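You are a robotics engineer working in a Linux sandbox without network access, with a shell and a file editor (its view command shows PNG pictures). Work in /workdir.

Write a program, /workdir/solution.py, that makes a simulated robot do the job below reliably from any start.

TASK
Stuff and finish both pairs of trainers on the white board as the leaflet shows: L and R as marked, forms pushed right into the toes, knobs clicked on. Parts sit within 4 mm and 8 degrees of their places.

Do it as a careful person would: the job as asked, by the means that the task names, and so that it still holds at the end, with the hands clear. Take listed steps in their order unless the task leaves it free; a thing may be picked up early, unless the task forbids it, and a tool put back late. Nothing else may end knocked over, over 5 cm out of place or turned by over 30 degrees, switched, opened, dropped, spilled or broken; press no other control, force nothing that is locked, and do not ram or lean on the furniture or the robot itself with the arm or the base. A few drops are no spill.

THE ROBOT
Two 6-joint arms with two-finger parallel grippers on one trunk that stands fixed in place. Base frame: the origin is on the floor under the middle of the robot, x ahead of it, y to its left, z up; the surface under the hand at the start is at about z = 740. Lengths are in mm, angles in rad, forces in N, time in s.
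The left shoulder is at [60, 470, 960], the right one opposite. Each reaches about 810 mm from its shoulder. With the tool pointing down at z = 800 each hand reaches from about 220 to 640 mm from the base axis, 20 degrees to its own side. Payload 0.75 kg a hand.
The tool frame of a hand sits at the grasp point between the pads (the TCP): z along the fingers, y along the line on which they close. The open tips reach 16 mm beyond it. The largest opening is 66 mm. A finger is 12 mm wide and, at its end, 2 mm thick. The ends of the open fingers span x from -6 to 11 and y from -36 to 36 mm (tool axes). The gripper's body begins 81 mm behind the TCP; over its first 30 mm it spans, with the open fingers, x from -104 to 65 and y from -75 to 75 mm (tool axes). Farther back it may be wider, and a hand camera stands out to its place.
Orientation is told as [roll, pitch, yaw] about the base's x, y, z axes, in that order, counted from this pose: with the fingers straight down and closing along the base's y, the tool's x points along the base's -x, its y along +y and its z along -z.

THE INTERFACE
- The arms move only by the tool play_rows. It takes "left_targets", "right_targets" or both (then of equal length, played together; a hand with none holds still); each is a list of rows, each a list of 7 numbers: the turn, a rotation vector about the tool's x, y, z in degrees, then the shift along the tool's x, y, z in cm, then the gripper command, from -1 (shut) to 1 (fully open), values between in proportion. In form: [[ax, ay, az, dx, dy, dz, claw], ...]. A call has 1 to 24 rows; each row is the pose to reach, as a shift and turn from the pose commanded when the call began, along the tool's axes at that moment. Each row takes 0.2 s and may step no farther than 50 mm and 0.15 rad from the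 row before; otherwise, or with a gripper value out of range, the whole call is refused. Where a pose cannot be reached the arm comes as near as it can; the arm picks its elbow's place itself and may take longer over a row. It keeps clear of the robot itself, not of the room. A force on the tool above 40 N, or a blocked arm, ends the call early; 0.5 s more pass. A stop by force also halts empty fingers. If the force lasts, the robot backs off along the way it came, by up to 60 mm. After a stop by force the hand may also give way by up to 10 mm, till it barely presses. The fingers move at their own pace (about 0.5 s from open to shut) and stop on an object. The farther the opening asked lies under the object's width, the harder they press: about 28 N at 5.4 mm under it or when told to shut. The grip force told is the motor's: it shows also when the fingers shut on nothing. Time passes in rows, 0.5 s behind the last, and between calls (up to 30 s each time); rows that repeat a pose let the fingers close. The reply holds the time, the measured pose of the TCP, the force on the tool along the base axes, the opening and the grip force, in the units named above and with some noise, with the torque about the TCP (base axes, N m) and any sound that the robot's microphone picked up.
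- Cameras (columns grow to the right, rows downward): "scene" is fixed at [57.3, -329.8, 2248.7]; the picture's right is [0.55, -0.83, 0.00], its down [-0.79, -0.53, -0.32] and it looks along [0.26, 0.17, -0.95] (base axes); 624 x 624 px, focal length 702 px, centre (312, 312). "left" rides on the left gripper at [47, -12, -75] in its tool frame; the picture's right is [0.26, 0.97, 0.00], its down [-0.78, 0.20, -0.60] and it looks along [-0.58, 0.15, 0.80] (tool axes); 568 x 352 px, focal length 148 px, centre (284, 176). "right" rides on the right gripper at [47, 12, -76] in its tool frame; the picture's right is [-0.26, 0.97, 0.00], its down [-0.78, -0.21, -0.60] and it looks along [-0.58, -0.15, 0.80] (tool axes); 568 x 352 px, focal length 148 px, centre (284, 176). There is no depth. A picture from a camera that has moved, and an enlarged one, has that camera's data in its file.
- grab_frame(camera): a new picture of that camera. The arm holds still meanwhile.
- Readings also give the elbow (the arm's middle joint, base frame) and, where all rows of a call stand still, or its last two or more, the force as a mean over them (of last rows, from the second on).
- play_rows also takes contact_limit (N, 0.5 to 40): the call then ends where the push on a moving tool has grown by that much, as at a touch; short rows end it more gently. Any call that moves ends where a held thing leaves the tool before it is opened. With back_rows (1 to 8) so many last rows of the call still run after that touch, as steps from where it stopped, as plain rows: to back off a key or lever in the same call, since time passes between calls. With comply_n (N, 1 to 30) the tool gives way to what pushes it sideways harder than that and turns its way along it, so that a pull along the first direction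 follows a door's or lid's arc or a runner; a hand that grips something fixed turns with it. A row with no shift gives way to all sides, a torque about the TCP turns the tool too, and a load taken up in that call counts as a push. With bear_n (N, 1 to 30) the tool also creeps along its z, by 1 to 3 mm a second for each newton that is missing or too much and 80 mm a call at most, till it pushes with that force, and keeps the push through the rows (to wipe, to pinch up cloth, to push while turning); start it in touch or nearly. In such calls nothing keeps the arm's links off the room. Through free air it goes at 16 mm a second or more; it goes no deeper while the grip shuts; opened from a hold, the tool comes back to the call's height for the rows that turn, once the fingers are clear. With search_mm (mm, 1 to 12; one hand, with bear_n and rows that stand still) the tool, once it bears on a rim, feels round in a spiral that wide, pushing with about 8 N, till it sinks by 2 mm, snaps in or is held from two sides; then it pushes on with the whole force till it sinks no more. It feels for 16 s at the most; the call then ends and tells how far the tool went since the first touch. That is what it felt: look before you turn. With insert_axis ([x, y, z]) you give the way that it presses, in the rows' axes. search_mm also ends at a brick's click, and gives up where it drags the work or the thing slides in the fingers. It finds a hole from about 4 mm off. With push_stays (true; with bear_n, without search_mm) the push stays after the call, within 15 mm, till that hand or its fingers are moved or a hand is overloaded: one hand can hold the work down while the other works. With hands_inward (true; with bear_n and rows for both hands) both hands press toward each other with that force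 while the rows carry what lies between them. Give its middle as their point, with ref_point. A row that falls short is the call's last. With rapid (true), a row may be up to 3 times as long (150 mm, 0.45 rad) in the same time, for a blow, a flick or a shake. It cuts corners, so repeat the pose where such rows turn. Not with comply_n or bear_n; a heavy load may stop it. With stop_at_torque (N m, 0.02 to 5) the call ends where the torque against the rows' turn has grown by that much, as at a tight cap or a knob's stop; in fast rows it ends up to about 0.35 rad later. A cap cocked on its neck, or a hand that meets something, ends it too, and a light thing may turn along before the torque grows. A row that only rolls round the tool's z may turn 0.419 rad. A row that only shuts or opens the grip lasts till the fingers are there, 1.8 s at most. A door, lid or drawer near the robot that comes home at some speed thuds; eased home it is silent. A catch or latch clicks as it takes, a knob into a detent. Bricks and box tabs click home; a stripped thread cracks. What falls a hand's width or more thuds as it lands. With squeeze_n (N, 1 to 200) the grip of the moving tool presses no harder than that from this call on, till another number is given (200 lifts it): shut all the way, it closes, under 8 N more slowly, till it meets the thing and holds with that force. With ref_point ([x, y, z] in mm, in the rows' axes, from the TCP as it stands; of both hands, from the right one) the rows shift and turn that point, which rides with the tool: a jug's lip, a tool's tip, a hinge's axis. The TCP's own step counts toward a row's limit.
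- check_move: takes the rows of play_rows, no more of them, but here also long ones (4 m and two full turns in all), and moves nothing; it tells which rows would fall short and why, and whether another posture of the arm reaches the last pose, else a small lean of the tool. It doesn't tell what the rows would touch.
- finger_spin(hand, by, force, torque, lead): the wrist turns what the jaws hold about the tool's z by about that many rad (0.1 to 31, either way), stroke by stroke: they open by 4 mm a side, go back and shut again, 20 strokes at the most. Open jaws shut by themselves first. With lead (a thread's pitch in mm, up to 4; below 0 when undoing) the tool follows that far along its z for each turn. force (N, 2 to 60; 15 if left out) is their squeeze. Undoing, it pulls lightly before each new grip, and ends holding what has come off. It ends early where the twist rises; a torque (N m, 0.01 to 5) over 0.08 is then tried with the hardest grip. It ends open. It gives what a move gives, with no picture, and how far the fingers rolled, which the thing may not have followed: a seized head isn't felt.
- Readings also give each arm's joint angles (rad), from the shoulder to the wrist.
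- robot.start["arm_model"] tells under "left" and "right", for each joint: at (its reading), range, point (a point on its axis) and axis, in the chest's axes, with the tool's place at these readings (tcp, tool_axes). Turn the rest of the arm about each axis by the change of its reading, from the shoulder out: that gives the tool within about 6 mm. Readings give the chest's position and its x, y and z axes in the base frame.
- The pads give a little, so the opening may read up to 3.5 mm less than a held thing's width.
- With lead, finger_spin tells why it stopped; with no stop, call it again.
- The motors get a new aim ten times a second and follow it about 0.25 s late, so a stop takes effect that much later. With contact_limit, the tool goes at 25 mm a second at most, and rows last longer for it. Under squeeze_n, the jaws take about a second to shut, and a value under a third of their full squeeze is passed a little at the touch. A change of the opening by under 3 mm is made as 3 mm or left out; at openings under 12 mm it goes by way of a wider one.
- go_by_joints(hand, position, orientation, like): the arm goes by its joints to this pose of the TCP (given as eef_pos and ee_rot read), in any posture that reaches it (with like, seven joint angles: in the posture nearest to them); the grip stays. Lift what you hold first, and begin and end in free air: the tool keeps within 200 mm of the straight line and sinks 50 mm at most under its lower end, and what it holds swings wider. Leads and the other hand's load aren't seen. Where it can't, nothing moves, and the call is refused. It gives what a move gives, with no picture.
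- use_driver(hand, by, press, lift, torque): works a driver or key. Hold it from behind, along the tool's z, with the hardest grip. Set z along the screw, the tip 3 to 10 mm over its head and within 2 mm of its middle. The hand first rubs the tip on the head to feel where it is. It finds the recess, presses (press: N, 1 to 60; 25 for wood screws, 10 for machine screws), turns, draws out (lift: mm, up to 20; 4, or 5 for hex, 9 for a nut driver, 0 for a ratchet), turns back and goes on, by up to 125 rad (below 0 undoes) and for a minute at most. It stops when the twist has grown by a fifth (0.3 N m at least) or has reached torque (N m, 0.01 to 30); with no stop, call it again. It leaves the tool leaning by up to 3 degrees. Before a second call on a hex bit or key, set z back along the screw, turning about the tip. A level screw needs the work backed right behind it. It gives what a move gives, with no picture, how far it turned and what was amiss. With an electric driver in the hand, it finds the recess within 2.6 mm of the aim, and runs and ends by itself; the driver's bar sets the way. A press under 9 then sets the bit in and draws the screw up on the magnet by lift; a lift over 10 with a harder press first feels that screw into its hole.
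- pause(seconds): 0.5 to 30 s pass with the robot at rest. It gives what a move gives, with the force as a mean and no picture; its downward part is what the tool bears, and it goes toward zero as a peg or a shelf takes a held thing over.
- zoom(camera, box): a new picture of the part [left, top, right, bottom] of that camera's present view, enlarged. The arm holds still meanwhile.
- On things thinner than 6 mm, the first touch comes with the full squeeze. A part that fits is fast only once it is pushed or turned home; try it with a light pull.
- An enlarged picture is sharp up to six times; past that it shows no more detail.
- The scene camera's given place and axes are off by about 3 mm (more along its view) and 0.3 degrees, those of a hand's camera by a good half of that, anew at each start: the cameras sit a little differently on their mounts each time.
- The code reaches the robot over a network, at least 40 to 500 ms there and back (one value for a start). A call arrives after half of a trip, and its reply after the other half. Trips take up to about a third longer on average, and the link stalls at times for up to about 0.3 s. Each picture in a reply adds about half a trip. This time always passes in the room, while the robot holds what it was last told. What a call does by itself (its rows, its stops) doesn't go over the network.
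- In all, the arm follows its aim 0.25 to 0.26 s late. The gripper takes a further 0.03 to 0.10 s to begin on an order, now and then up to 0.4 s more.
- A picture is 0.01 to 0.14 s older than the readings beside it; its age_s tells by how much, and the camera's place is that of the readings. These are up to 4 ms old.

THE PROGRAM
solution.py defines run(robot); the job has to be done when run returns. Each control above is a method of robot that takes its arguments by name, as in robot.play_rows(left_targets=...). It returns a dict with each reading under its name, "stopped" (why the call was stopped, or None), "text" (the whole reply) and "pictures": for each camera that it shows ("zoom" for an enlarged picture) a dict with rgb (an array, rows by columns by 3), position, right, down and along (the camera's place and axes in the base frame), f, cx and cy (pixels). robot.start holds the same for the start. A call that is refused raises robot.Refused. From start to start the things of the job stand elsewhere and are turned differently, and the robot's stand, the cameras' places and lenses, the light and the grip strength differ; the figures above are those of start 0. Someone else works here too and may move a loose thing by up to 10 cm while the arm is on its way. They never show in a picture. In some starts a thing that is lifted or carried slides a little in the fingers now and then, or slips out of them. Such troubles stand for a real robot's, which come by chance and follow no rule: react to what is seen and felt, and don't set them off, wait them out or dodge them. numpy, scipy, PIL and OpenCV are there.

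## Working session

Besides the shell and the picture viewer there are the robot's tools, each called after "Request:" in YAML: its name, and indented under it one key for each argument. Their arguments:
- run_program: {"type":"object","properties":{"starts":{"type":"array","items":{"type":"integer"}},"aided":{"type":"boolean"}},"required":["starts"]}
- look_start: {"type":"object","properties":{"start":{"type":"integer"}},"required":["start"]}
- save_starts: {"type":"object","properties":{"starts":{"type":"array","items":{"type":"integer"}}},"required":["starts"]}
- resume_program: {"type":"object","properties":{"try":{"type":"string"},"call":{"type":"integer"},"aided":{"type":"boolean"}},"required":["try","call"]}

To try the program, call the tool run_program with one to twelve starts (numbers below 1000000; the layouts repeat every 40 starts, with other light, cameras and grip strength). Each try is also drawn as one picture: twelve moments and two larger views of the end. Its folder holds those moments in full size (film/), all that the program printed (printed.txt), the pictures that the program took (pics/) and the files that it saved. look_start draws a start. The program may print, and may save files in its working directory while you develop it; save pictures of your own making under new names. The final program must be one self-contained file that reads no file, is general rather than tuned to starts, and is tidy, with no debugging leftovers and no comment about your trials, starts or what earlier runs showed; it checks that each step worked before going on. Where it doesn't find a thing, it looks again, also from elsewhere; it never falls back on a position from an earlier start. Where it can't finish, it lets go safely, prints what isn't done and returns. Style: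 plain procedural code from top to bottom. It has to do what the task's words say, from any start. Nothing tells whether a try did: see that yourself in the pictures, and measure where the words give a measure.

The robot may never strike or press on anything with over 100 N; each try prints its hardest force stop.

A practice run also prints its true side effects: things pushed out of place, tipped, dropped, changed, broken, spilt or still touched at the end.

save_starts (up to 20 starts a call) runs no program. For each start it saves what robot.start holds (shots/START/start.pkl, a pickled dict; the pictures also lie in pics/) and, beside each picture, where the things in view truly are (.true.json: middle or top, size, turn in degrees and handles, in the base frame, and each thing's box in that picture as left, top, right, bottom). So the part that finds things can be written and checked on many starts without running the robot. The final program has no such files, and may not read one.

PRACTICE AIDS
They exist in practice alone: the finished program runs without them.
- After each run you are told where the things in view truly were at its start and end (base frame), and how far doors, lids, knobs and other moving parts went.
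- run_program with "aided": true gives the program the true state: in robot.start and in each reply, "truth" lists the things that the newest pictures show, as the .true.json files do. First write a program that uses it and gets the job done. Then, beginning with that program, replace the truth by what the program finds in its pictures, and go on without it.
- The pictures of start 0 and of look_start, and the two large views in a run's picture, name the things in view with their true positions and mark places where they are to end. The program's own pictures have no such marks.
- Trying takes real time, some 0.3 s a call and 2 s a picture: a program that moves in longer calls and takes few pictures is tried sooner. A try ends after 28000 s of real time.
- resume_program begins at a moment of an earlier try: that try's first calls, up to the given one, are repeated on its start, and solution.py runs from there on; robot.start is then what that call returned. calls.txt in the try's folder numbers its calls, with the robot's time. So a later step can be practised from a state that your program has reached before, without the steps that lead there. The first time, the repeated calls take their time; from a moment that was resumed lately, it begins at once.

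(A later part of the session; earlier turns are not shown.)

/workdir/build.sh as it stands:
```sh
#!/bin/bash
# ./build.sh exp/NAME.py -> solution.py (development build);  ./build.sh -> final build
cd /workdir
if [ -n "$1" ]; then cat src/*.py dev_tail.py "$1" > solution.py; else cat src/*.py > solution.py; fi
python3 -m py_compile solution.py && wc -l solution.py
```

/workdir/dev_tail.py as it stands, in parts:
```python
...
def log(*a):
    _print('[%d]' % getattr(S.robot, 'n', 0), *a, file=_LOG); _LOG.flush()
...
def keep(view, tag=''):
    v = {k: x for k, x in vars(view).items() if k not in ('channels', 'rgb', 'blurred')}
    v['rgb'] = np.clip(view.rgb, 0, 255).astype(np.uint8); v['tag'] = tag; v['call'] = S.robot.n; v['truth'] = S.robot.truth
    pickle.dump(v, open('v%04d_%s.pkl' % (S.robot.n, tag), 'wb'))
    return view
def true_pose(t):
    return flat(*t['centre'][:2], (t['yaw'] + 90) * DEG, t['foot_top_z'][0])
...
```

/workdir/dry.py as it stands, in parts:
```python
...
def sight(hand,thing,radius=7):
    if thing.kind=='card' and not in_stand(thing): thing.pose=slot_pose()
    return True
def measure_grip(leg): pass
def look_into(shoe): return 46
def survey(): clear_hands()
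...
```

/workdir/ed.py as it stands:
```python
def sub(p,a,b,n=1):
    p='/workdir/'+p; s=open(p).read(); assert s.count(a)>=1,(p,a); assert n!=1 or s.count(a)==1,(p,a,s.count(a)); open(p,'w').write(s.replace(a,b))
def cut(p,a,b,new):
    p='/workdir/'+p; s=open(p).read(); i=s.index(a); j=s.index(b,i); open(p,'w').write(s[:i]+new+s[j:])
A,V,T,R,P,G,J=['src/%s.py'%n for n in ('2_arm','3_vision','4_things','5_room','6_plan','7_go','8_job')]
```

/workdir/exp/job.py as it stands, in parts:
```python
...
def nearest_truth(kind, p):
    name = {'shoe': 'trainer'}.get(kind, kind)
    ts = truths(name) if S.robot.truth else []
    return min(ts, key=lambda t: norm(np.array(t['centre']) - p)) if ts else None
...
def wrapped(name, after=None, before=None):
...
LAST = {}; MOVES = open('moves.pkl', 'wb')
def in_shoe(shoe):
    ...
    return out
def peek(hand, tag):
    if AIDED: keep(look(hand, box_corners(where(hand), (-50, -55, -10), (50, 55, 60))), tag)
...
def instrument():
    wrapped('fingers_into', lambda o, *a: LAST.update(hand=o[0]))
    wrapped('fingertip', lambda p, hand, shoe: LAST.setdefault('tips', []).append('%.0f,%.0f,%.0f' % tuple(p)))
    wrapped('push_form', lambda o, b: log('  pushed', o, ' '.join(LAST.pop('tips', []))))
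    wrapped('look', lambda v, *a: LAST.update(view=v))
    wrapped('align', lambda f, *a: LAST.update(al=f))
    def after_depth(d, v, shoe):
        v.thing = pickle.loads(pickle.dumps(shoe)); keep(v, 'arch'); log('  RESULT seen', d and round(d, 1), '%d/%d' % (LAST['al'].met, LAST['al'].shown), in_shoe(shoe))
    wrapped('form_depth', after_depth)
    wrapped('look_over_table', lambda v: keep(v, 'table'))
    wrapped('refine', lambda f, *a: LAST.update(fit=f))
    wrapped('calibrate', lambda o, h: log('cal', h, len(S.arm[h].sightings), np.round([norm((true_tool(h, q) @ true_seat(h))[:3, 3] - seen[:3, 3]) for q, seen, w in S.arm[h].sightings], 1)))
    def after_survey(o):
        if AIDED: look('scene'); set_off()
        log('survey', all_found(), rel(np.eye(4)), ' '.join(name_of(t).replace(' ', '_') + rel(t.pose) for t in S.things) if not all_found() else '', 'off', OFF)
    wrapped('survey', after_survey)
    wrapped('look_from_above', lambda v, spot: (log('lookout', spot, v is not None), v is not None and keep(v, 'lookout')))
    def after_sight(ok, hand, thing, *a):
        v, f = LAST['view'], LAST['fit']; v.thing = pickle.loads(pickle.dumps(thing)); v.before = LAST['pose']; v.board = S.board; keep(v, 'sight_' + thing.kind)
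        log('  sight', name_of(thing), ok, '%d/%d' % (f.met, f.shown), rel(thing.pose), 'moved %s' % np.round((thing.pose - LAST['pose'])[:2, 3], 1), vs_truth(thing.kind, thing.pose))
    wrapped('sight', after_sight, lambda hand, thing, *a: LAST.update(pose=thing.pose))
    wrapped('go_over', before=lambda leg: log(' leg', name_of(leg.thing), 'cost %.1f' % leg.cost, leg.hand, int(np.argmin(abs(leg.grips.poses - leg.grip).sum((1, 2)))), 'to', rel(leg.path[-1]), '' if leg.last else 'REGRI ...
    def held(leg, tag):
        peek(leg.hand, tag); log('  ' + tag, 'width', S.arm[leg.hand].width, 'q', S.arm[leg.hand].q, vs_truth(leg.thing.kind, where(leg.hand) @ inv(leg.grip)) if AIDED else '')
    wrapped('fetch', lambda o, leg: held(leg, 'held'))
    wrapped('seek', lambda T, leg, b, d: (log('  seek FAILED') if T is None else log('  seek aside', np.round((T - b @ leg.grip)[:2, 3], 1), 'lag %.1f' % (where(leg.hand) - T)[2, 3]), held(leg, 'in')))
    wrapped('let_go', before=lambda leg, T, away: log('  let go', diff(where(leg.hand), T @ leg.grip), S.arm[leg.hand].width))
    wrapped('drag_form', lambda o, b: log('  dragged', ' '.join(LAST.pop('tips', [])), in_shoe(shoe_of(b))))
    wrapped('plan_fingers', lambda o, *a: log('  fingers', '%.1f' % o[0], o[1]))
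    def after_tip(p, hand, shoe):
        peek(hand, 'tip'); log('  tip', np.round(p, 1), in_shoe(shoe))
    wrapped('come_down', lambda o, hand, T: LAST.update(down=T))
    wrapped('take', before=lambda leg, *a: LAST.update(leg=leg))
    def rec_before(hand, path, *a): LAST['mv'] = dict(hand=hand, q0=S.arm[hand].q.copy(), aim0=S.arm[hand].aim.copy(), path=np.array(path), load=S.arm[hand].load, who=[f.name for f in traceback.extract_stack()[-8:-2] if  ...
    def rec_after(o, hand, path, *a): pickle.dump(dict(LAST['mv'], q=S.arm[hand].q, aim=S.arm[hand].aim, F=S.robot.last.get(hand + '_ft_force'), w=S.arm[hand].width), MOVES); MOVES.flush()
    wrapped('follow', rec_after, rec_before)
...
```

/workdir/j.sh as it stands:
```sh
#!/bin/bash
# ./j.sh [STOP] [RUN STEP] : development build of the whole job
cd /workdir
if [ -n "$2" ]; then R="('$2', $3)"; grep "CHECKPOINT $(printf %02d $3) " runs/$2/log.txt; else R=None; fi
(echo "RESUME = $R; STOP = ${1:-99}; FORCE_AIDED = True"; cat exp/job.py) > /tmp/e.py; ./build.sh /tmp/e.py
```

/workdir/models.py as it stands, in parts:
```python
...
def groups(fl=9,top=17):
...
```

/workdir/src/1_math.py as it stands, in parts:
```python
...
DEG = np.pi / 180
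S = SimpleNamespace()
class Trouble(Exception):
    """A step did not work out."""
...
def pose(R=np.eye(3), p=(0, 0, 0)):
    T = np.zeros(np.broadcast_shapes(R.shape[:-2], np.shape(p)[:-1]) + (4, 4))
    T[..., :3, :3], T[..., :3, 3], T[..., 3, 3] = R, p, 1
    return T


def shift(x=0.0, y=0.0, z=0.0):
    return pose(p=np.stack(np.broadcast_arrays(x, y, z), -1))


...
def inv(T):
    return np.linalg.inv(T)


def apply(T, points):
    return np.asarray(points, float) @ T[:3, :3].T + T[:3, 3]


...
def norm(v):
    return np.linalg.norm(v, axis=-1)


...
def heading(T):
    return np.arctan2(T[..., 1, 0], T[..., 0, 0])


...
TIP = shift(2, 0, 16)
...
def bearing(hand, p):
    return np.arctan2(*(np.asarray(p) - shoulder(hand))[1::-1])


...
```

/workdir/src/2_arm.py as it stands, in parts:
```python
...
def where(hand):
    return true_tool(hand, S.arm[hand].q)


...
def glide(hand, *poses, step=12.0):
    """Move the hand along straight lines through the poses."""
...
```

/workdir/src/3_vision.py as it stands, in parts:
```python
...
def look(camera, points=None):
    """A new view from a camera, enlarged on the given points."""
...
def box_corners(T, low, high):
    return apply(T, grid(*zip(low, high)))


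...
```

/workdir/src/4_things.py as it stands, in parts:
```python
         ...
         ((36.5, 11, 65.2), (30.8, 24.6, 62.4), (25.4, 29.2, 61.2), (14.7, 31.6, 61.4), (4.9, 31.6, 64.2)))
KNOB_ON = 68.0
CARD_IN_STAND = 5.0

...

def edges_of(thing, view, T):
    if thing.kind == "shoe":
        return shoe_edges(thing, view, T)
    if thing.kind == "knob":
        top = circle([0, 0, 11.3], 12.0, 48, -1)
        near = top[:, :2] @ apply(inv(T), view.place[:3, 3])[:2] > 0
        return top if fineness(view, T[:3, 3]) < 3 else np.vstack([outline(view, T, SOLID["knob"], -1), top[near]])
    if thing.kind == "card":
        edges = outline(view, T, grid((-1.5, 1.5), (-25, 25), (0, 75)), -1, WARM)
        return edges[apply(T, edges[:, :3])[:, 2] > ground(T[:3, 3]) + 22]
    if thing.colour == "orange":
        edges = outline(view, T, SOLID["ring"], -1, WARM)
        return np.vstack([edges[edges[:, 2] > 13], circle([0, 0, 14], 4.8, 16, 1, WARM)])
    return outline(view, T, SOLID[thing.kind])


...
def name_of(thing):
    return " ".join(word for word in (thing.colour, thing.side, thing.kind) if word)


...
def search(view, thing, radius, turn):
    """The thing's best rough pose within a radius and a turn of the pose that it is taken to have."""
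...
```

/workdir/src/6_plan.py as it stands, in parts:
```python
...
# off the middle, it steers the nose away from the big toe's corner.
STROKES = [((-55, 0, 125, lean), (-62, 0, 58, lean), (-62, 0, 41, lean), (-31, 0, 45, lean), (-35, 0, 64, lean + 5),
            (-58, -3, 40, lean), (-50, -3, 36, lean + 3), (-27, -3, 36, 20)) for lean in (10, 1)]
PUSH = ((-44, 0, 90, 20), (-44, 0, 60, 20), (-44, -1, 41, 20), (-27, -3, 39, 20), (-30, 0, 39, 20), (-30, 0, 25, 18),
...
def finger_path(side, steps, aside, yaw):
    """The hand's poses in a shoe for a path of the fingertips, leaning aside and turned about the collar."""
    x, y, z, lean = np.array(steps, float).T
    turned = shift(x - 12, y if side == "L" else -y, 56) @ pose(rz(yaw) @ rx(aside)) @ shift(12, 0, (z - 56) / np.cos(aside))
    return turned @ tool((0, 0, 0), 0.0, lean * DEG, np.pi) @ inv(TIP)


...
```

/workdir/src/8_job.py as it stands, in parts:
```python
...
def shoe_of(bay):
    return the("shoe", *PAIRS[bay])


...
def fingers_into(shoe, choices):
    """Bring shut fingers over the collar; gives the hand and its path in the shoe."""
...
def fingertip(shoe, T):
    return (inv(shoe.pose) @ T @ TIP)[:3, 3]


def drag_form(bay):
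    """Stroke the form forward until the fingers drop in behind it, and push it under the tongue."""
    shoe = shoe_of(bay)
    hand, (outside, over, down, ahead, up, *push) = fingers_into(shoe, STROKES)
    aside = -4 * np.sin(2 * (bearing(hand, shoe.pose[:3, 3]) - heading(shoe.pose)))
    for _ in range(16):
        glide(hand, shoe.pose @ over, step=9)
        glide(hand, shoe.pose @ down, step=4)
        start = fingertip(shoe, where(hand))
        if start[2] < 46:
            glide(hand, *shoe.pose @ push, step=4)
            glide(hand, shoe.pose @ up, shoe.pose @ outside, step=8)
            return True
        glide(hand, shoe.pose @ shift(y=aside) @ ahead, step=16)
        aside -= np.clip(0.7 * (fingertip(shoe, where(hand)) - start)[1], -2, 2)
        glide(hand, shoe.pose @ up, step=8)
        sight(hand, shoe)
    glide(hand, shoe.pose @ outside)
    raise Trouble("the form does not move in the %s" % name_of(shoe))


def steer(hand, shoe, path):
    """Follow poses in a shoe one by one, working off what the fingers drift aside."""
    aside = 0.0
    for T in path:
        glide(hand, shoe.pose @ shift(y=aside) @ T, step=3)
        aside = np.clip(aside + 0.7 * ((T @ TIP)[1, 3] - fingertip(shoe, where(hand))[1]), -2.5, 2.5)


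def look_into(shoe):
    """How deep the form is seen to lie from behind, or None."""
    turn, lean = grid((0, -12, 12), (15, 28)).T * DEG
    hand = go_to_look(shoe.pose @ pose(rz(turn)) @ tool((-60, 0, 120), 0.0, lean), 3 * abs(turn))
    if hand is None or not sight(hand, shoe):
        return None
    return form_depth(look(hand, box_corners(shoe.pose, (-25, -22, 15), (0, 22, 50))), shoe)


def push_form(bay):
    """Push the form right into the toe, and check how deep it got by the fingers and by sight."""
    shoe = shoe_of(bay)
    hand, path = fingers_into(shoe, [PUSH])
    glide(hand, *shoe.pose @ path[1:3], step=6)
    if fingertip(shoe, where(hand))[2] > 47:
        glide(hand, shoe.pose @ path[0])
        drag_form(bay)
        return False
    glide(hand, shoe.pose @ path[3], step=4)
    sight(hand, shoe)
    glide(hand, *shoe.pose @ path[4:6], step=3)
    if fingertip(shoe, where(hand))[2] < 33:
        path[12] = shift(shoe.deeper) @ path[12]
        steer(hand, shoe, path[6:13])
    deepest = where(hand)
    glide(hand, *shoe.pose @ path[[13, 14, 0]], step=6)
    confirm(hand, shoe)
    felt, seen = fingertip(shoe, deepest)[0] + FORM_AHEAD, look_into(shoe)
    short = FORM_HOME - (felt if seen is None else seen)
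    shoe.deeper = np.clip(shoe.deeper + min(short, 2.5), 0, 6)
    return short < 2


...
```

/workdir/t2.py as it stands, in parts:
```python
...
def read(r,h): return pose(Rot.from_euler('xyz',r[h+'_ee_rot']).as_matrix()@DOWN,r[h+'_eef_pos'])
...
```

View /workdir/w/a.png

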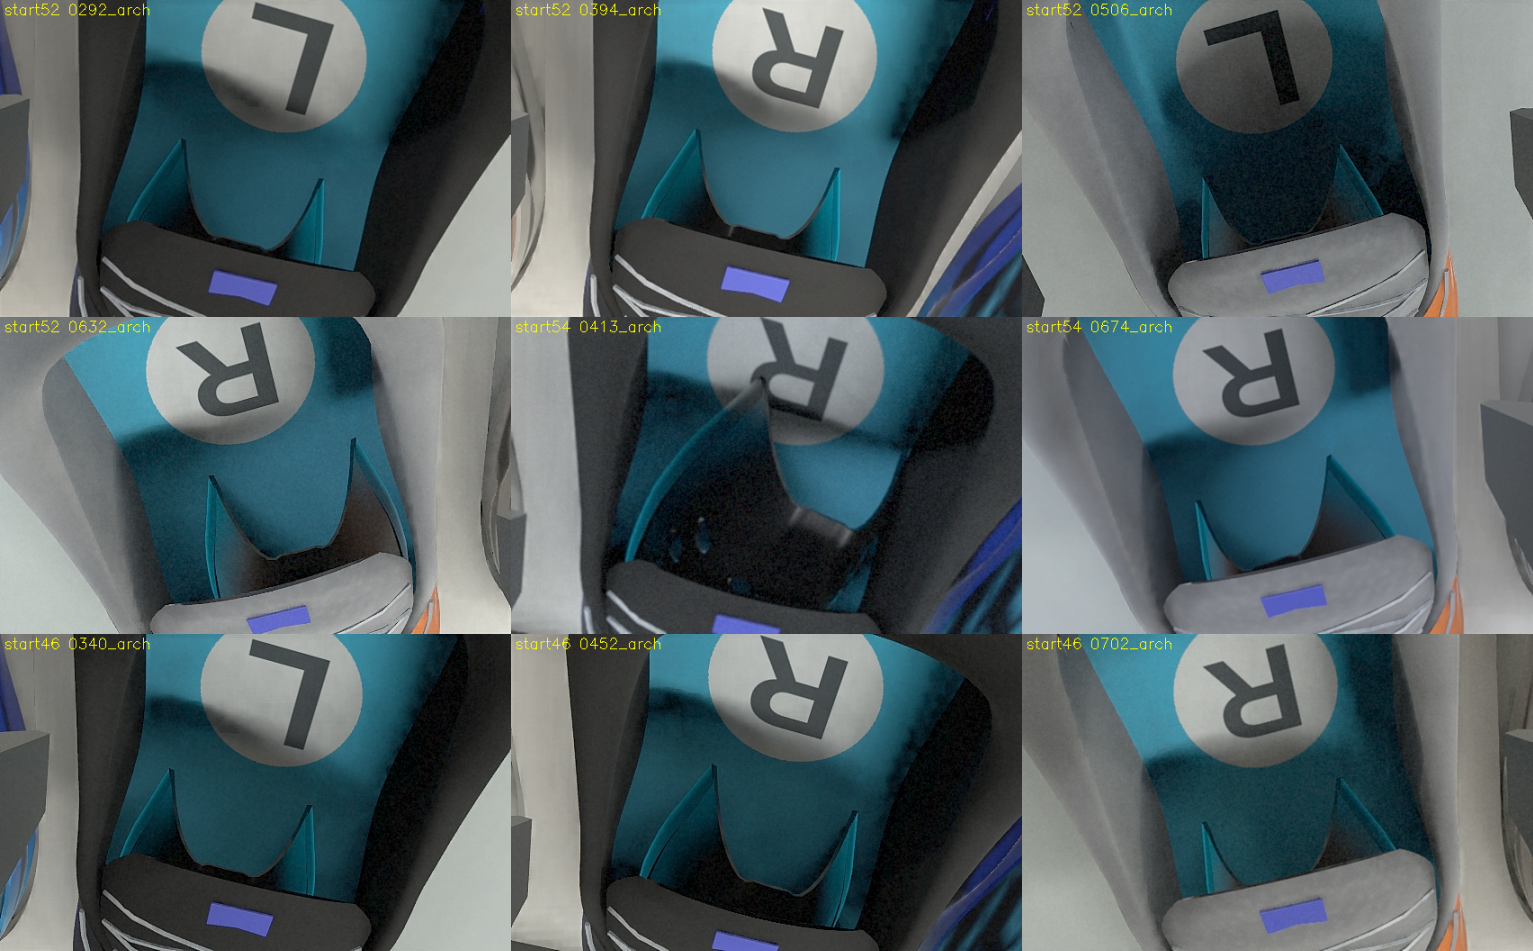

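```bash
cd /workdir; cat > t85.py <<'E'
import re,glob,sys,numpy as np
for d in sorted(glob.glob('runs/%s_*'%sys.argv[1])):
    bay=None; rows={}
    for l in open(d+'/log.txt'):
        m=re.search(r'STEP \d+ (\w+) \((\d)',l)
        if m: st,bay=m.group(1),int(m.group(2))
        if bay is None or st not in('put_form','drag_form','push_form'): continue
        r=rows.setdefault(bay,[]); sg=-1 if bay%2==0 else 1
        m=re.search(r'(AFTER|dragged|RESULT).*form \[\s*(\S+)\s+(\S+)\s+(\S+)\s*\] yaw (\S+)',l)
        if m:
            x,y,z,w=map(float,m.groups()[1:]); y*=sg; w*=sg
            r.append('%s(%3.0f %4.1f %3.0f)'%(m.group(1)[0],x,y,w))
        m=re.search(r'fingers (\S+) (\w)',l)
        if m and st=='push_form' and not any(t[0]=='f' for t in r): r.append('f%s%s'%(m.group(1),m.group(2)))
    for b,r in rows.items(): print(d[-2:],b,' '.join(r))
E
python3 t85.py 066
```

```text
41 0 A(-40  0.7  -0) d( 29  0.2   1) f0.0l R( 47  0.2  -0)
41 1 A(-37 -0.3  -1) d( 29 -1.3   0) f0.0l R( 47  0.1  -1)
41 2 A(-38  0.4  -2) d( 30 -3.8  -2) f0.0r R( 45  0.1  -2)
41 3 A(-39  1.4  -1) d( 28  3.2  -1) f0.8r R( 47  1.2   6)
42 0 A(-38  0.4  -1) d( 29  1.2  -2) f0.1l R( 47 -0.5   1)
42 1 A(-39 -0.3  -1) d( 29 -2.8   0) f0.0l R( 46 -1.1  -1)
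42 2 A(-37  1.3  -1) d( 26  3.2  -1) f0.4l R( 49  2.7   1)
42 3 A(-39 -0.3   0) d( 27  3.6  -1) f0.0r R( 48  2.4   2)
43 0 A(-38  2.0  -0) d( 28  3.2   2) f0.0l R( 46  3.1   3)
43 1 A(-39  0.7   0) d( 30  1.8  -3) f0.0l R( 46  0.5  -1) R( 47  0.8  -1)
43 2 A(-37 -13.9 -35) d( 26 -0.8   5) f0.2r R( 47 -0.1   2)
43 3 A(-39  0.7   0) d( 30  1.7  -1) f0.8r R( 48  2.2   4)
45 0 A(-39 -0.3   1) d( 29  3.2  -1) f0.1l R( 49  1.6   2)
45 1 A(-38  0.0   0) d( 29 -3.3  -1) f0.0l R( 47 -0.3  -1)
45 2 A(-39 -0.3   1) d( 30  2.8  -1) f0.0r R( 48  2.7   1)
45 3 A(-39  1.7   0) d( 29  3.7   0) f0.2r R( 47  3.2   2)
46 0 A(-39 -0.3  -1) d( 27  3.2  -2) f0.0l R( 47  5.5   1)
46 1 A(-34  1.7  -5) d( 21 -0.9 -13) f0.4l R( 47  1.3  -4) R( 47  1.7  -4)
46 2 A(-37  1.7  -0) d( 29 -0.8  -4) f0.0r R( 46  0.7  -3)
46 3 A(-36  1.7  -2) d( 28  2.2  -1) f0.9r R( 48  1.2   5)
50 0 A(-38  0.7  -0) d( 30  2.2   1) f0.1l R( 48  2.5   1)
50 1 A(-39 -0.3  -1) d( 30 -4.3  -3) f0.0l R( 46  0.1  -1)
50 2 A(-38  1.0   1) d( 28  4.2  -0) f0.0l R( 49  3.4   2)
50 3 A(-35  0.3  -2) d( 29  3.2   0) f0.9r R( 46  1.3   4)
52 0 A(-39  0.0  -0) d( 29  2.7  -1) f0.0l R( 49  2.3   2)
52 1 A(-39  0.7   1) d( 28 -2.8  -1) f0.0l R( 45 -1.1  -1)
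52 2 A(-39 -0.3  -0) d( 29  2.7  -1) f0.0r R( 47  4.0   1) R( 48  4.0   2)
52 3 A(-38  2.0   1) d( 27  4.6   4) f1.1r R( 46  5.7   0)
53 0 A(-39 -0.3  -0) d( 29  3.7  -1) f0.2l R( 48  2.4   4)
53 1 A(-40  1.0   1) d( 28 -3.3  -1) f0.0l R( 45 -0.3  -2)
53 2 A(-38  2.0   2) d( 25  3.6   1) f0.0l R( 46  3.1   4)
53 3 A(-37  0.7   0) d( 27  1.6  -1) f0.5r R( 47  1.2  -1)
54 0 A(-39  0.0  -0) d( 27  3.6  -2) f0.0l R( 48  3.4   1)
54 1 A(-38 -0.3  -3) d(  2 -0.2 -10) f0.4l R( 27  0.6 -13) R( 47  1.3  -3)
54 2 A(-37  2.3  -2) d( 29 -0.3  -5) f0.0r R( 47  1.0  -2)
54 3 A(-38  1.7   1) d( 27  4.6  -1) f0.2r R( 48  0.2   6)
56 0 A(-39  0.3   1) d( 30  1.7  -2) f0.0l R( 47  1.3  -0)
56 1 A(-39  1.7   1) d( 31 -0.4   0) f0.5l R( 48  0.4   4)
56 2 A(-37  0.1  -1) d( 30  0.4  -4) f0.0r R( 46 -0.8  -1) R( 46 -1.5  -1) R( 47  0.6  -1)
56 3 A(-38  1.4   1) d( 28  4.2   1) f1.6r R( 46  4.9   1)
57 0 A(-39 -0.3  -0) d( 30  1.7  -0) f0.0l R( 48  1.4   2)
57 1 A(-39  1.7   1) d( 27 -3.8  -1) f0.0l R( 45 -0.1  -2)
57 2 A(-35  0.7   4) d( 30  3.8  -0) f0.0r R( 48  4.7   2) R( 48  2.9   3)
57 3 A(-39 -0.3   1) d( 31  4.8   2) f0.9r R( 48  2.2   6)
58 0 A(-39  1.7   1) d( 27  3.1  -1) f0.0l R( 48  3.2   2)
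58 1 A(-39 -1.6  -2) d( 30  2.4  -4) f0.0l R( 47  0.5   0) R( 47  0.6  -1)
58 2 A(-37 -0.9  -2) d( 28 -2.3  -4) f0.2r R( 46 -1.5  -2)
58 3 A(-38  1.4   1) d( 28  4.2   0) f0.9r R( 46  3.1   4)
```

```bash
cd /workdir; cp -r src bak/src_6
python3 - <<'E'
exec(open('/workdir/ed.py').read())
cut(J,'def drag_form(bay):','def look_into(shoe):','''def steer(hand, shoe, path):
    """Follow poses in a shoe one by one, working off what the fingers drift aside."""
    aside = 0.0
    for T in path:
        glide(hand, shoe.pose @ shift(y=aside) @ T, step=3)
        aside = np.clip(aside + 0.7 * ((T @ TIP)[1, 3] - fingertip(shoe, where(hand))[1]), -2.5, 2.5)


def steering(hand, shoe):
    """Where across the shoe the form's back lies, and how far aside it has to go to head for the little toe."""
    sight(hand, shoe)
    form = form_in(look(hand, box_corners(shoe.pose, (-90, -32, 19), (-5, 32, 50))), shoe)
    if form is None:
        return 0.0, 0.0
    (x, y), out = form[:2, 3], OUTWARD[shoe.side]
    wanted = out * np.clip(1.3 * (2.5 - out * y), -1, 4.5) * np.interp(x, (-20, -5), (0.3, 1)) * DEG
    return np.clip(y - min(x + 62, 51) * form[1, 0], -7, 7), np.clip(66 * (heading(form) - wanted), -6, 6)


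def drag_form(bay):
    """Stroke the form forward until the fingers drop in behind it, and push it under the tongue."""
    shoe = shoe_of(bay)
    hand, (outside, over, down, ahead, up, *push) = fingers_into(shoe, STROKES)
    drift = 4 * np.sin(2 * (bearing(hand, shoe.pose[:3, 3]) - heading(shoe.pose)))
    for _ in range(16):
        back, aside = steering(hand, shoe)
        line = shoe.pose @ shift(y=back)
        glide(hand, line @ over)
        glide(hand, line @ down, step=4)
        start = fingertip(shoe, where(hand))
        if start[2] < 46:
            steer(hand, shoe, shift(y=back + aside * np.array([0, 0, 1, 1, 1])) @ push)
            glide(hand, shoe.pose @ up, shoe.pose @ outside, step=8)
            return True
        glide(hand, line @ shift(y=aside - drift) @ ahead, step=16)
        drift += np.clip(0.7 * ((fingertip(shoe, where(hand)) - start)[1] - aside), -2, 2)
        glide(hand, line @ up, shoe.pose @ outside)
    raise Trouble("the form does not move in the %s" % name_of(shoe))


''')
sub(P,'''STROKES = [((-55, 0, 125, lean), (-62, 0, 58, lean), (-62, 0, 41, lean), (-31, 0, 45, lean), (-35, 0, 64, lean + 5),
            (-58, -3, 40, lean), (-50, -3, 36, lean + 3), (-27, -3, 36, 20)) for lean in (10, 1)]''','''STROKES = [((-62, 0, 115, lean), (-62, 0, 58, lean), (-62, 0, 41, lean), (-31, 0, 45, lean), (-35, 0, 64, lean + 5),
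            (-58, 0, 40, lean), (-51, 0, 36, lean + 3), (-42, 0, 36, 15), (-34, 0, 36, 18), (-27, 0, 36, 20)) for lean in (10, 1)]''')
sub(P,'''y if side == "L" else -y, 56)''','''y * OUTWARD[side], 56)''')
sub(T,'''KNOB_ON = 68.0
''','''OUTWARD = {"L": 1, "R": -1}
KNOB_ON = 68.0
''')
sub(T,'def edges_of(thing, view, T):','''def form_in(view, shoe):
    return None


def edges_of(thing, view, T):''')
sub('exp/job.py','''    wrapped('form_depth', after_depth)''','''    wrapped('form_depth', after_depth)
    global form_in
    real_form_in = form_in
    def form_in(v, shoe):
        v.thing = pickle.loads(pickle.dumps(shoe)); keep(v, 'collar'); F = real_form_in(v, shoe); G = true_form(shoe)
        log('  COLLAR', F is not None and '%.1f %.1f %.1f' % (*F[:2, 3], heading(F) / DEG), in_shoe(shoe))
        return G if BY_TRUTH else F
    wrapped('steering', lambda o, *a: log('  steering %.1f %.1f' % o, ' '.join(LAST.pop('tips', []))))
    def after_steer(o, hand, shoe, path):
        if AIDED and len(path) == 5: glide(hand, shoe.pose @ shift(-8, 0, 8) @ path[-1], step=4); look(hand)
    wrapped('steer', after_steer)''')
sub('exp/job.py','''def peek(hand, tag):''','''BY_TRUTH = True
def true_form(shoe):
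    if not S.robot.truth: return None
    s = nearest_truth('shoe', shoe.pose[:3, 3] + [0, 0, 47]); f = nearest_truth('form', apply(shoe.pose, [10, 0, 35]))
    if s is None or f is None: return None
    F = shift(y=-0.7 * OUTWARD[shoe.side]) @ inv(true_pose(s)) @ true_pose(f)
    return F if norm(F[:2, 3]) < 70 else None
def peek(hand, tag):''')
E
./j.sh 26; OMP_NUM_THREADS=1 python3 dry.py 6 2>&1 | tail -3
```

```text
2216 solution.py
    whole = S.whole[camera]
            ^^^^^^^
AttributeError: 'types.SimpleNamespace' object has no attribute 'whole'
```

```bash
cd /workdir; python3 - <<'E'
exec(open('/workdir/ed.py').read())
sub('dry.py','def look_into','def steering(hand,shoe): return 0,0\ndef look_into')
sub('exp/job.py','''    def after_steer(o, hand, shoe, path):
        if AIDED and len(path) == 5: glide(hand, shoe.pose @ shift(-8, 0, 8) @ path[-1], step=4); look(hand)
    wrapped('steer', after_steer)''','')
sub('exp/job.py','''    wrapped('drag_form', lambda o, b: log('  dragged', ' '.join(LAST.pop('tips', [])), in_shoe(shoe_of(b))))''','''    def after_drag(o, b):
        tips = ' '.join(LAST.pop('tips', []))
        if AIDED: steering(LAST['hand'], shoe_of(b))
        log('  dragged', tips, in_shoe(shoe_of(b)))
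    wrapped('drag_form', after_drag)''')
E
./j.sh 26; OMP_NUM_THREADS=1 python3 dry.py 6 2>&1 | tail -3
```

```text
2218 solution.py
6 [587.  15.] OK 26s sR9>(-35,-50,16@-90) sL4 sL9>(-35,-50,16@90) sR4 sL3 sR4 sR3 fL4 fL6 sR7 fR3 sR4 fR4 kL3 kL4 kR4 kR3 rL4 rR6 cR25 cL22
```

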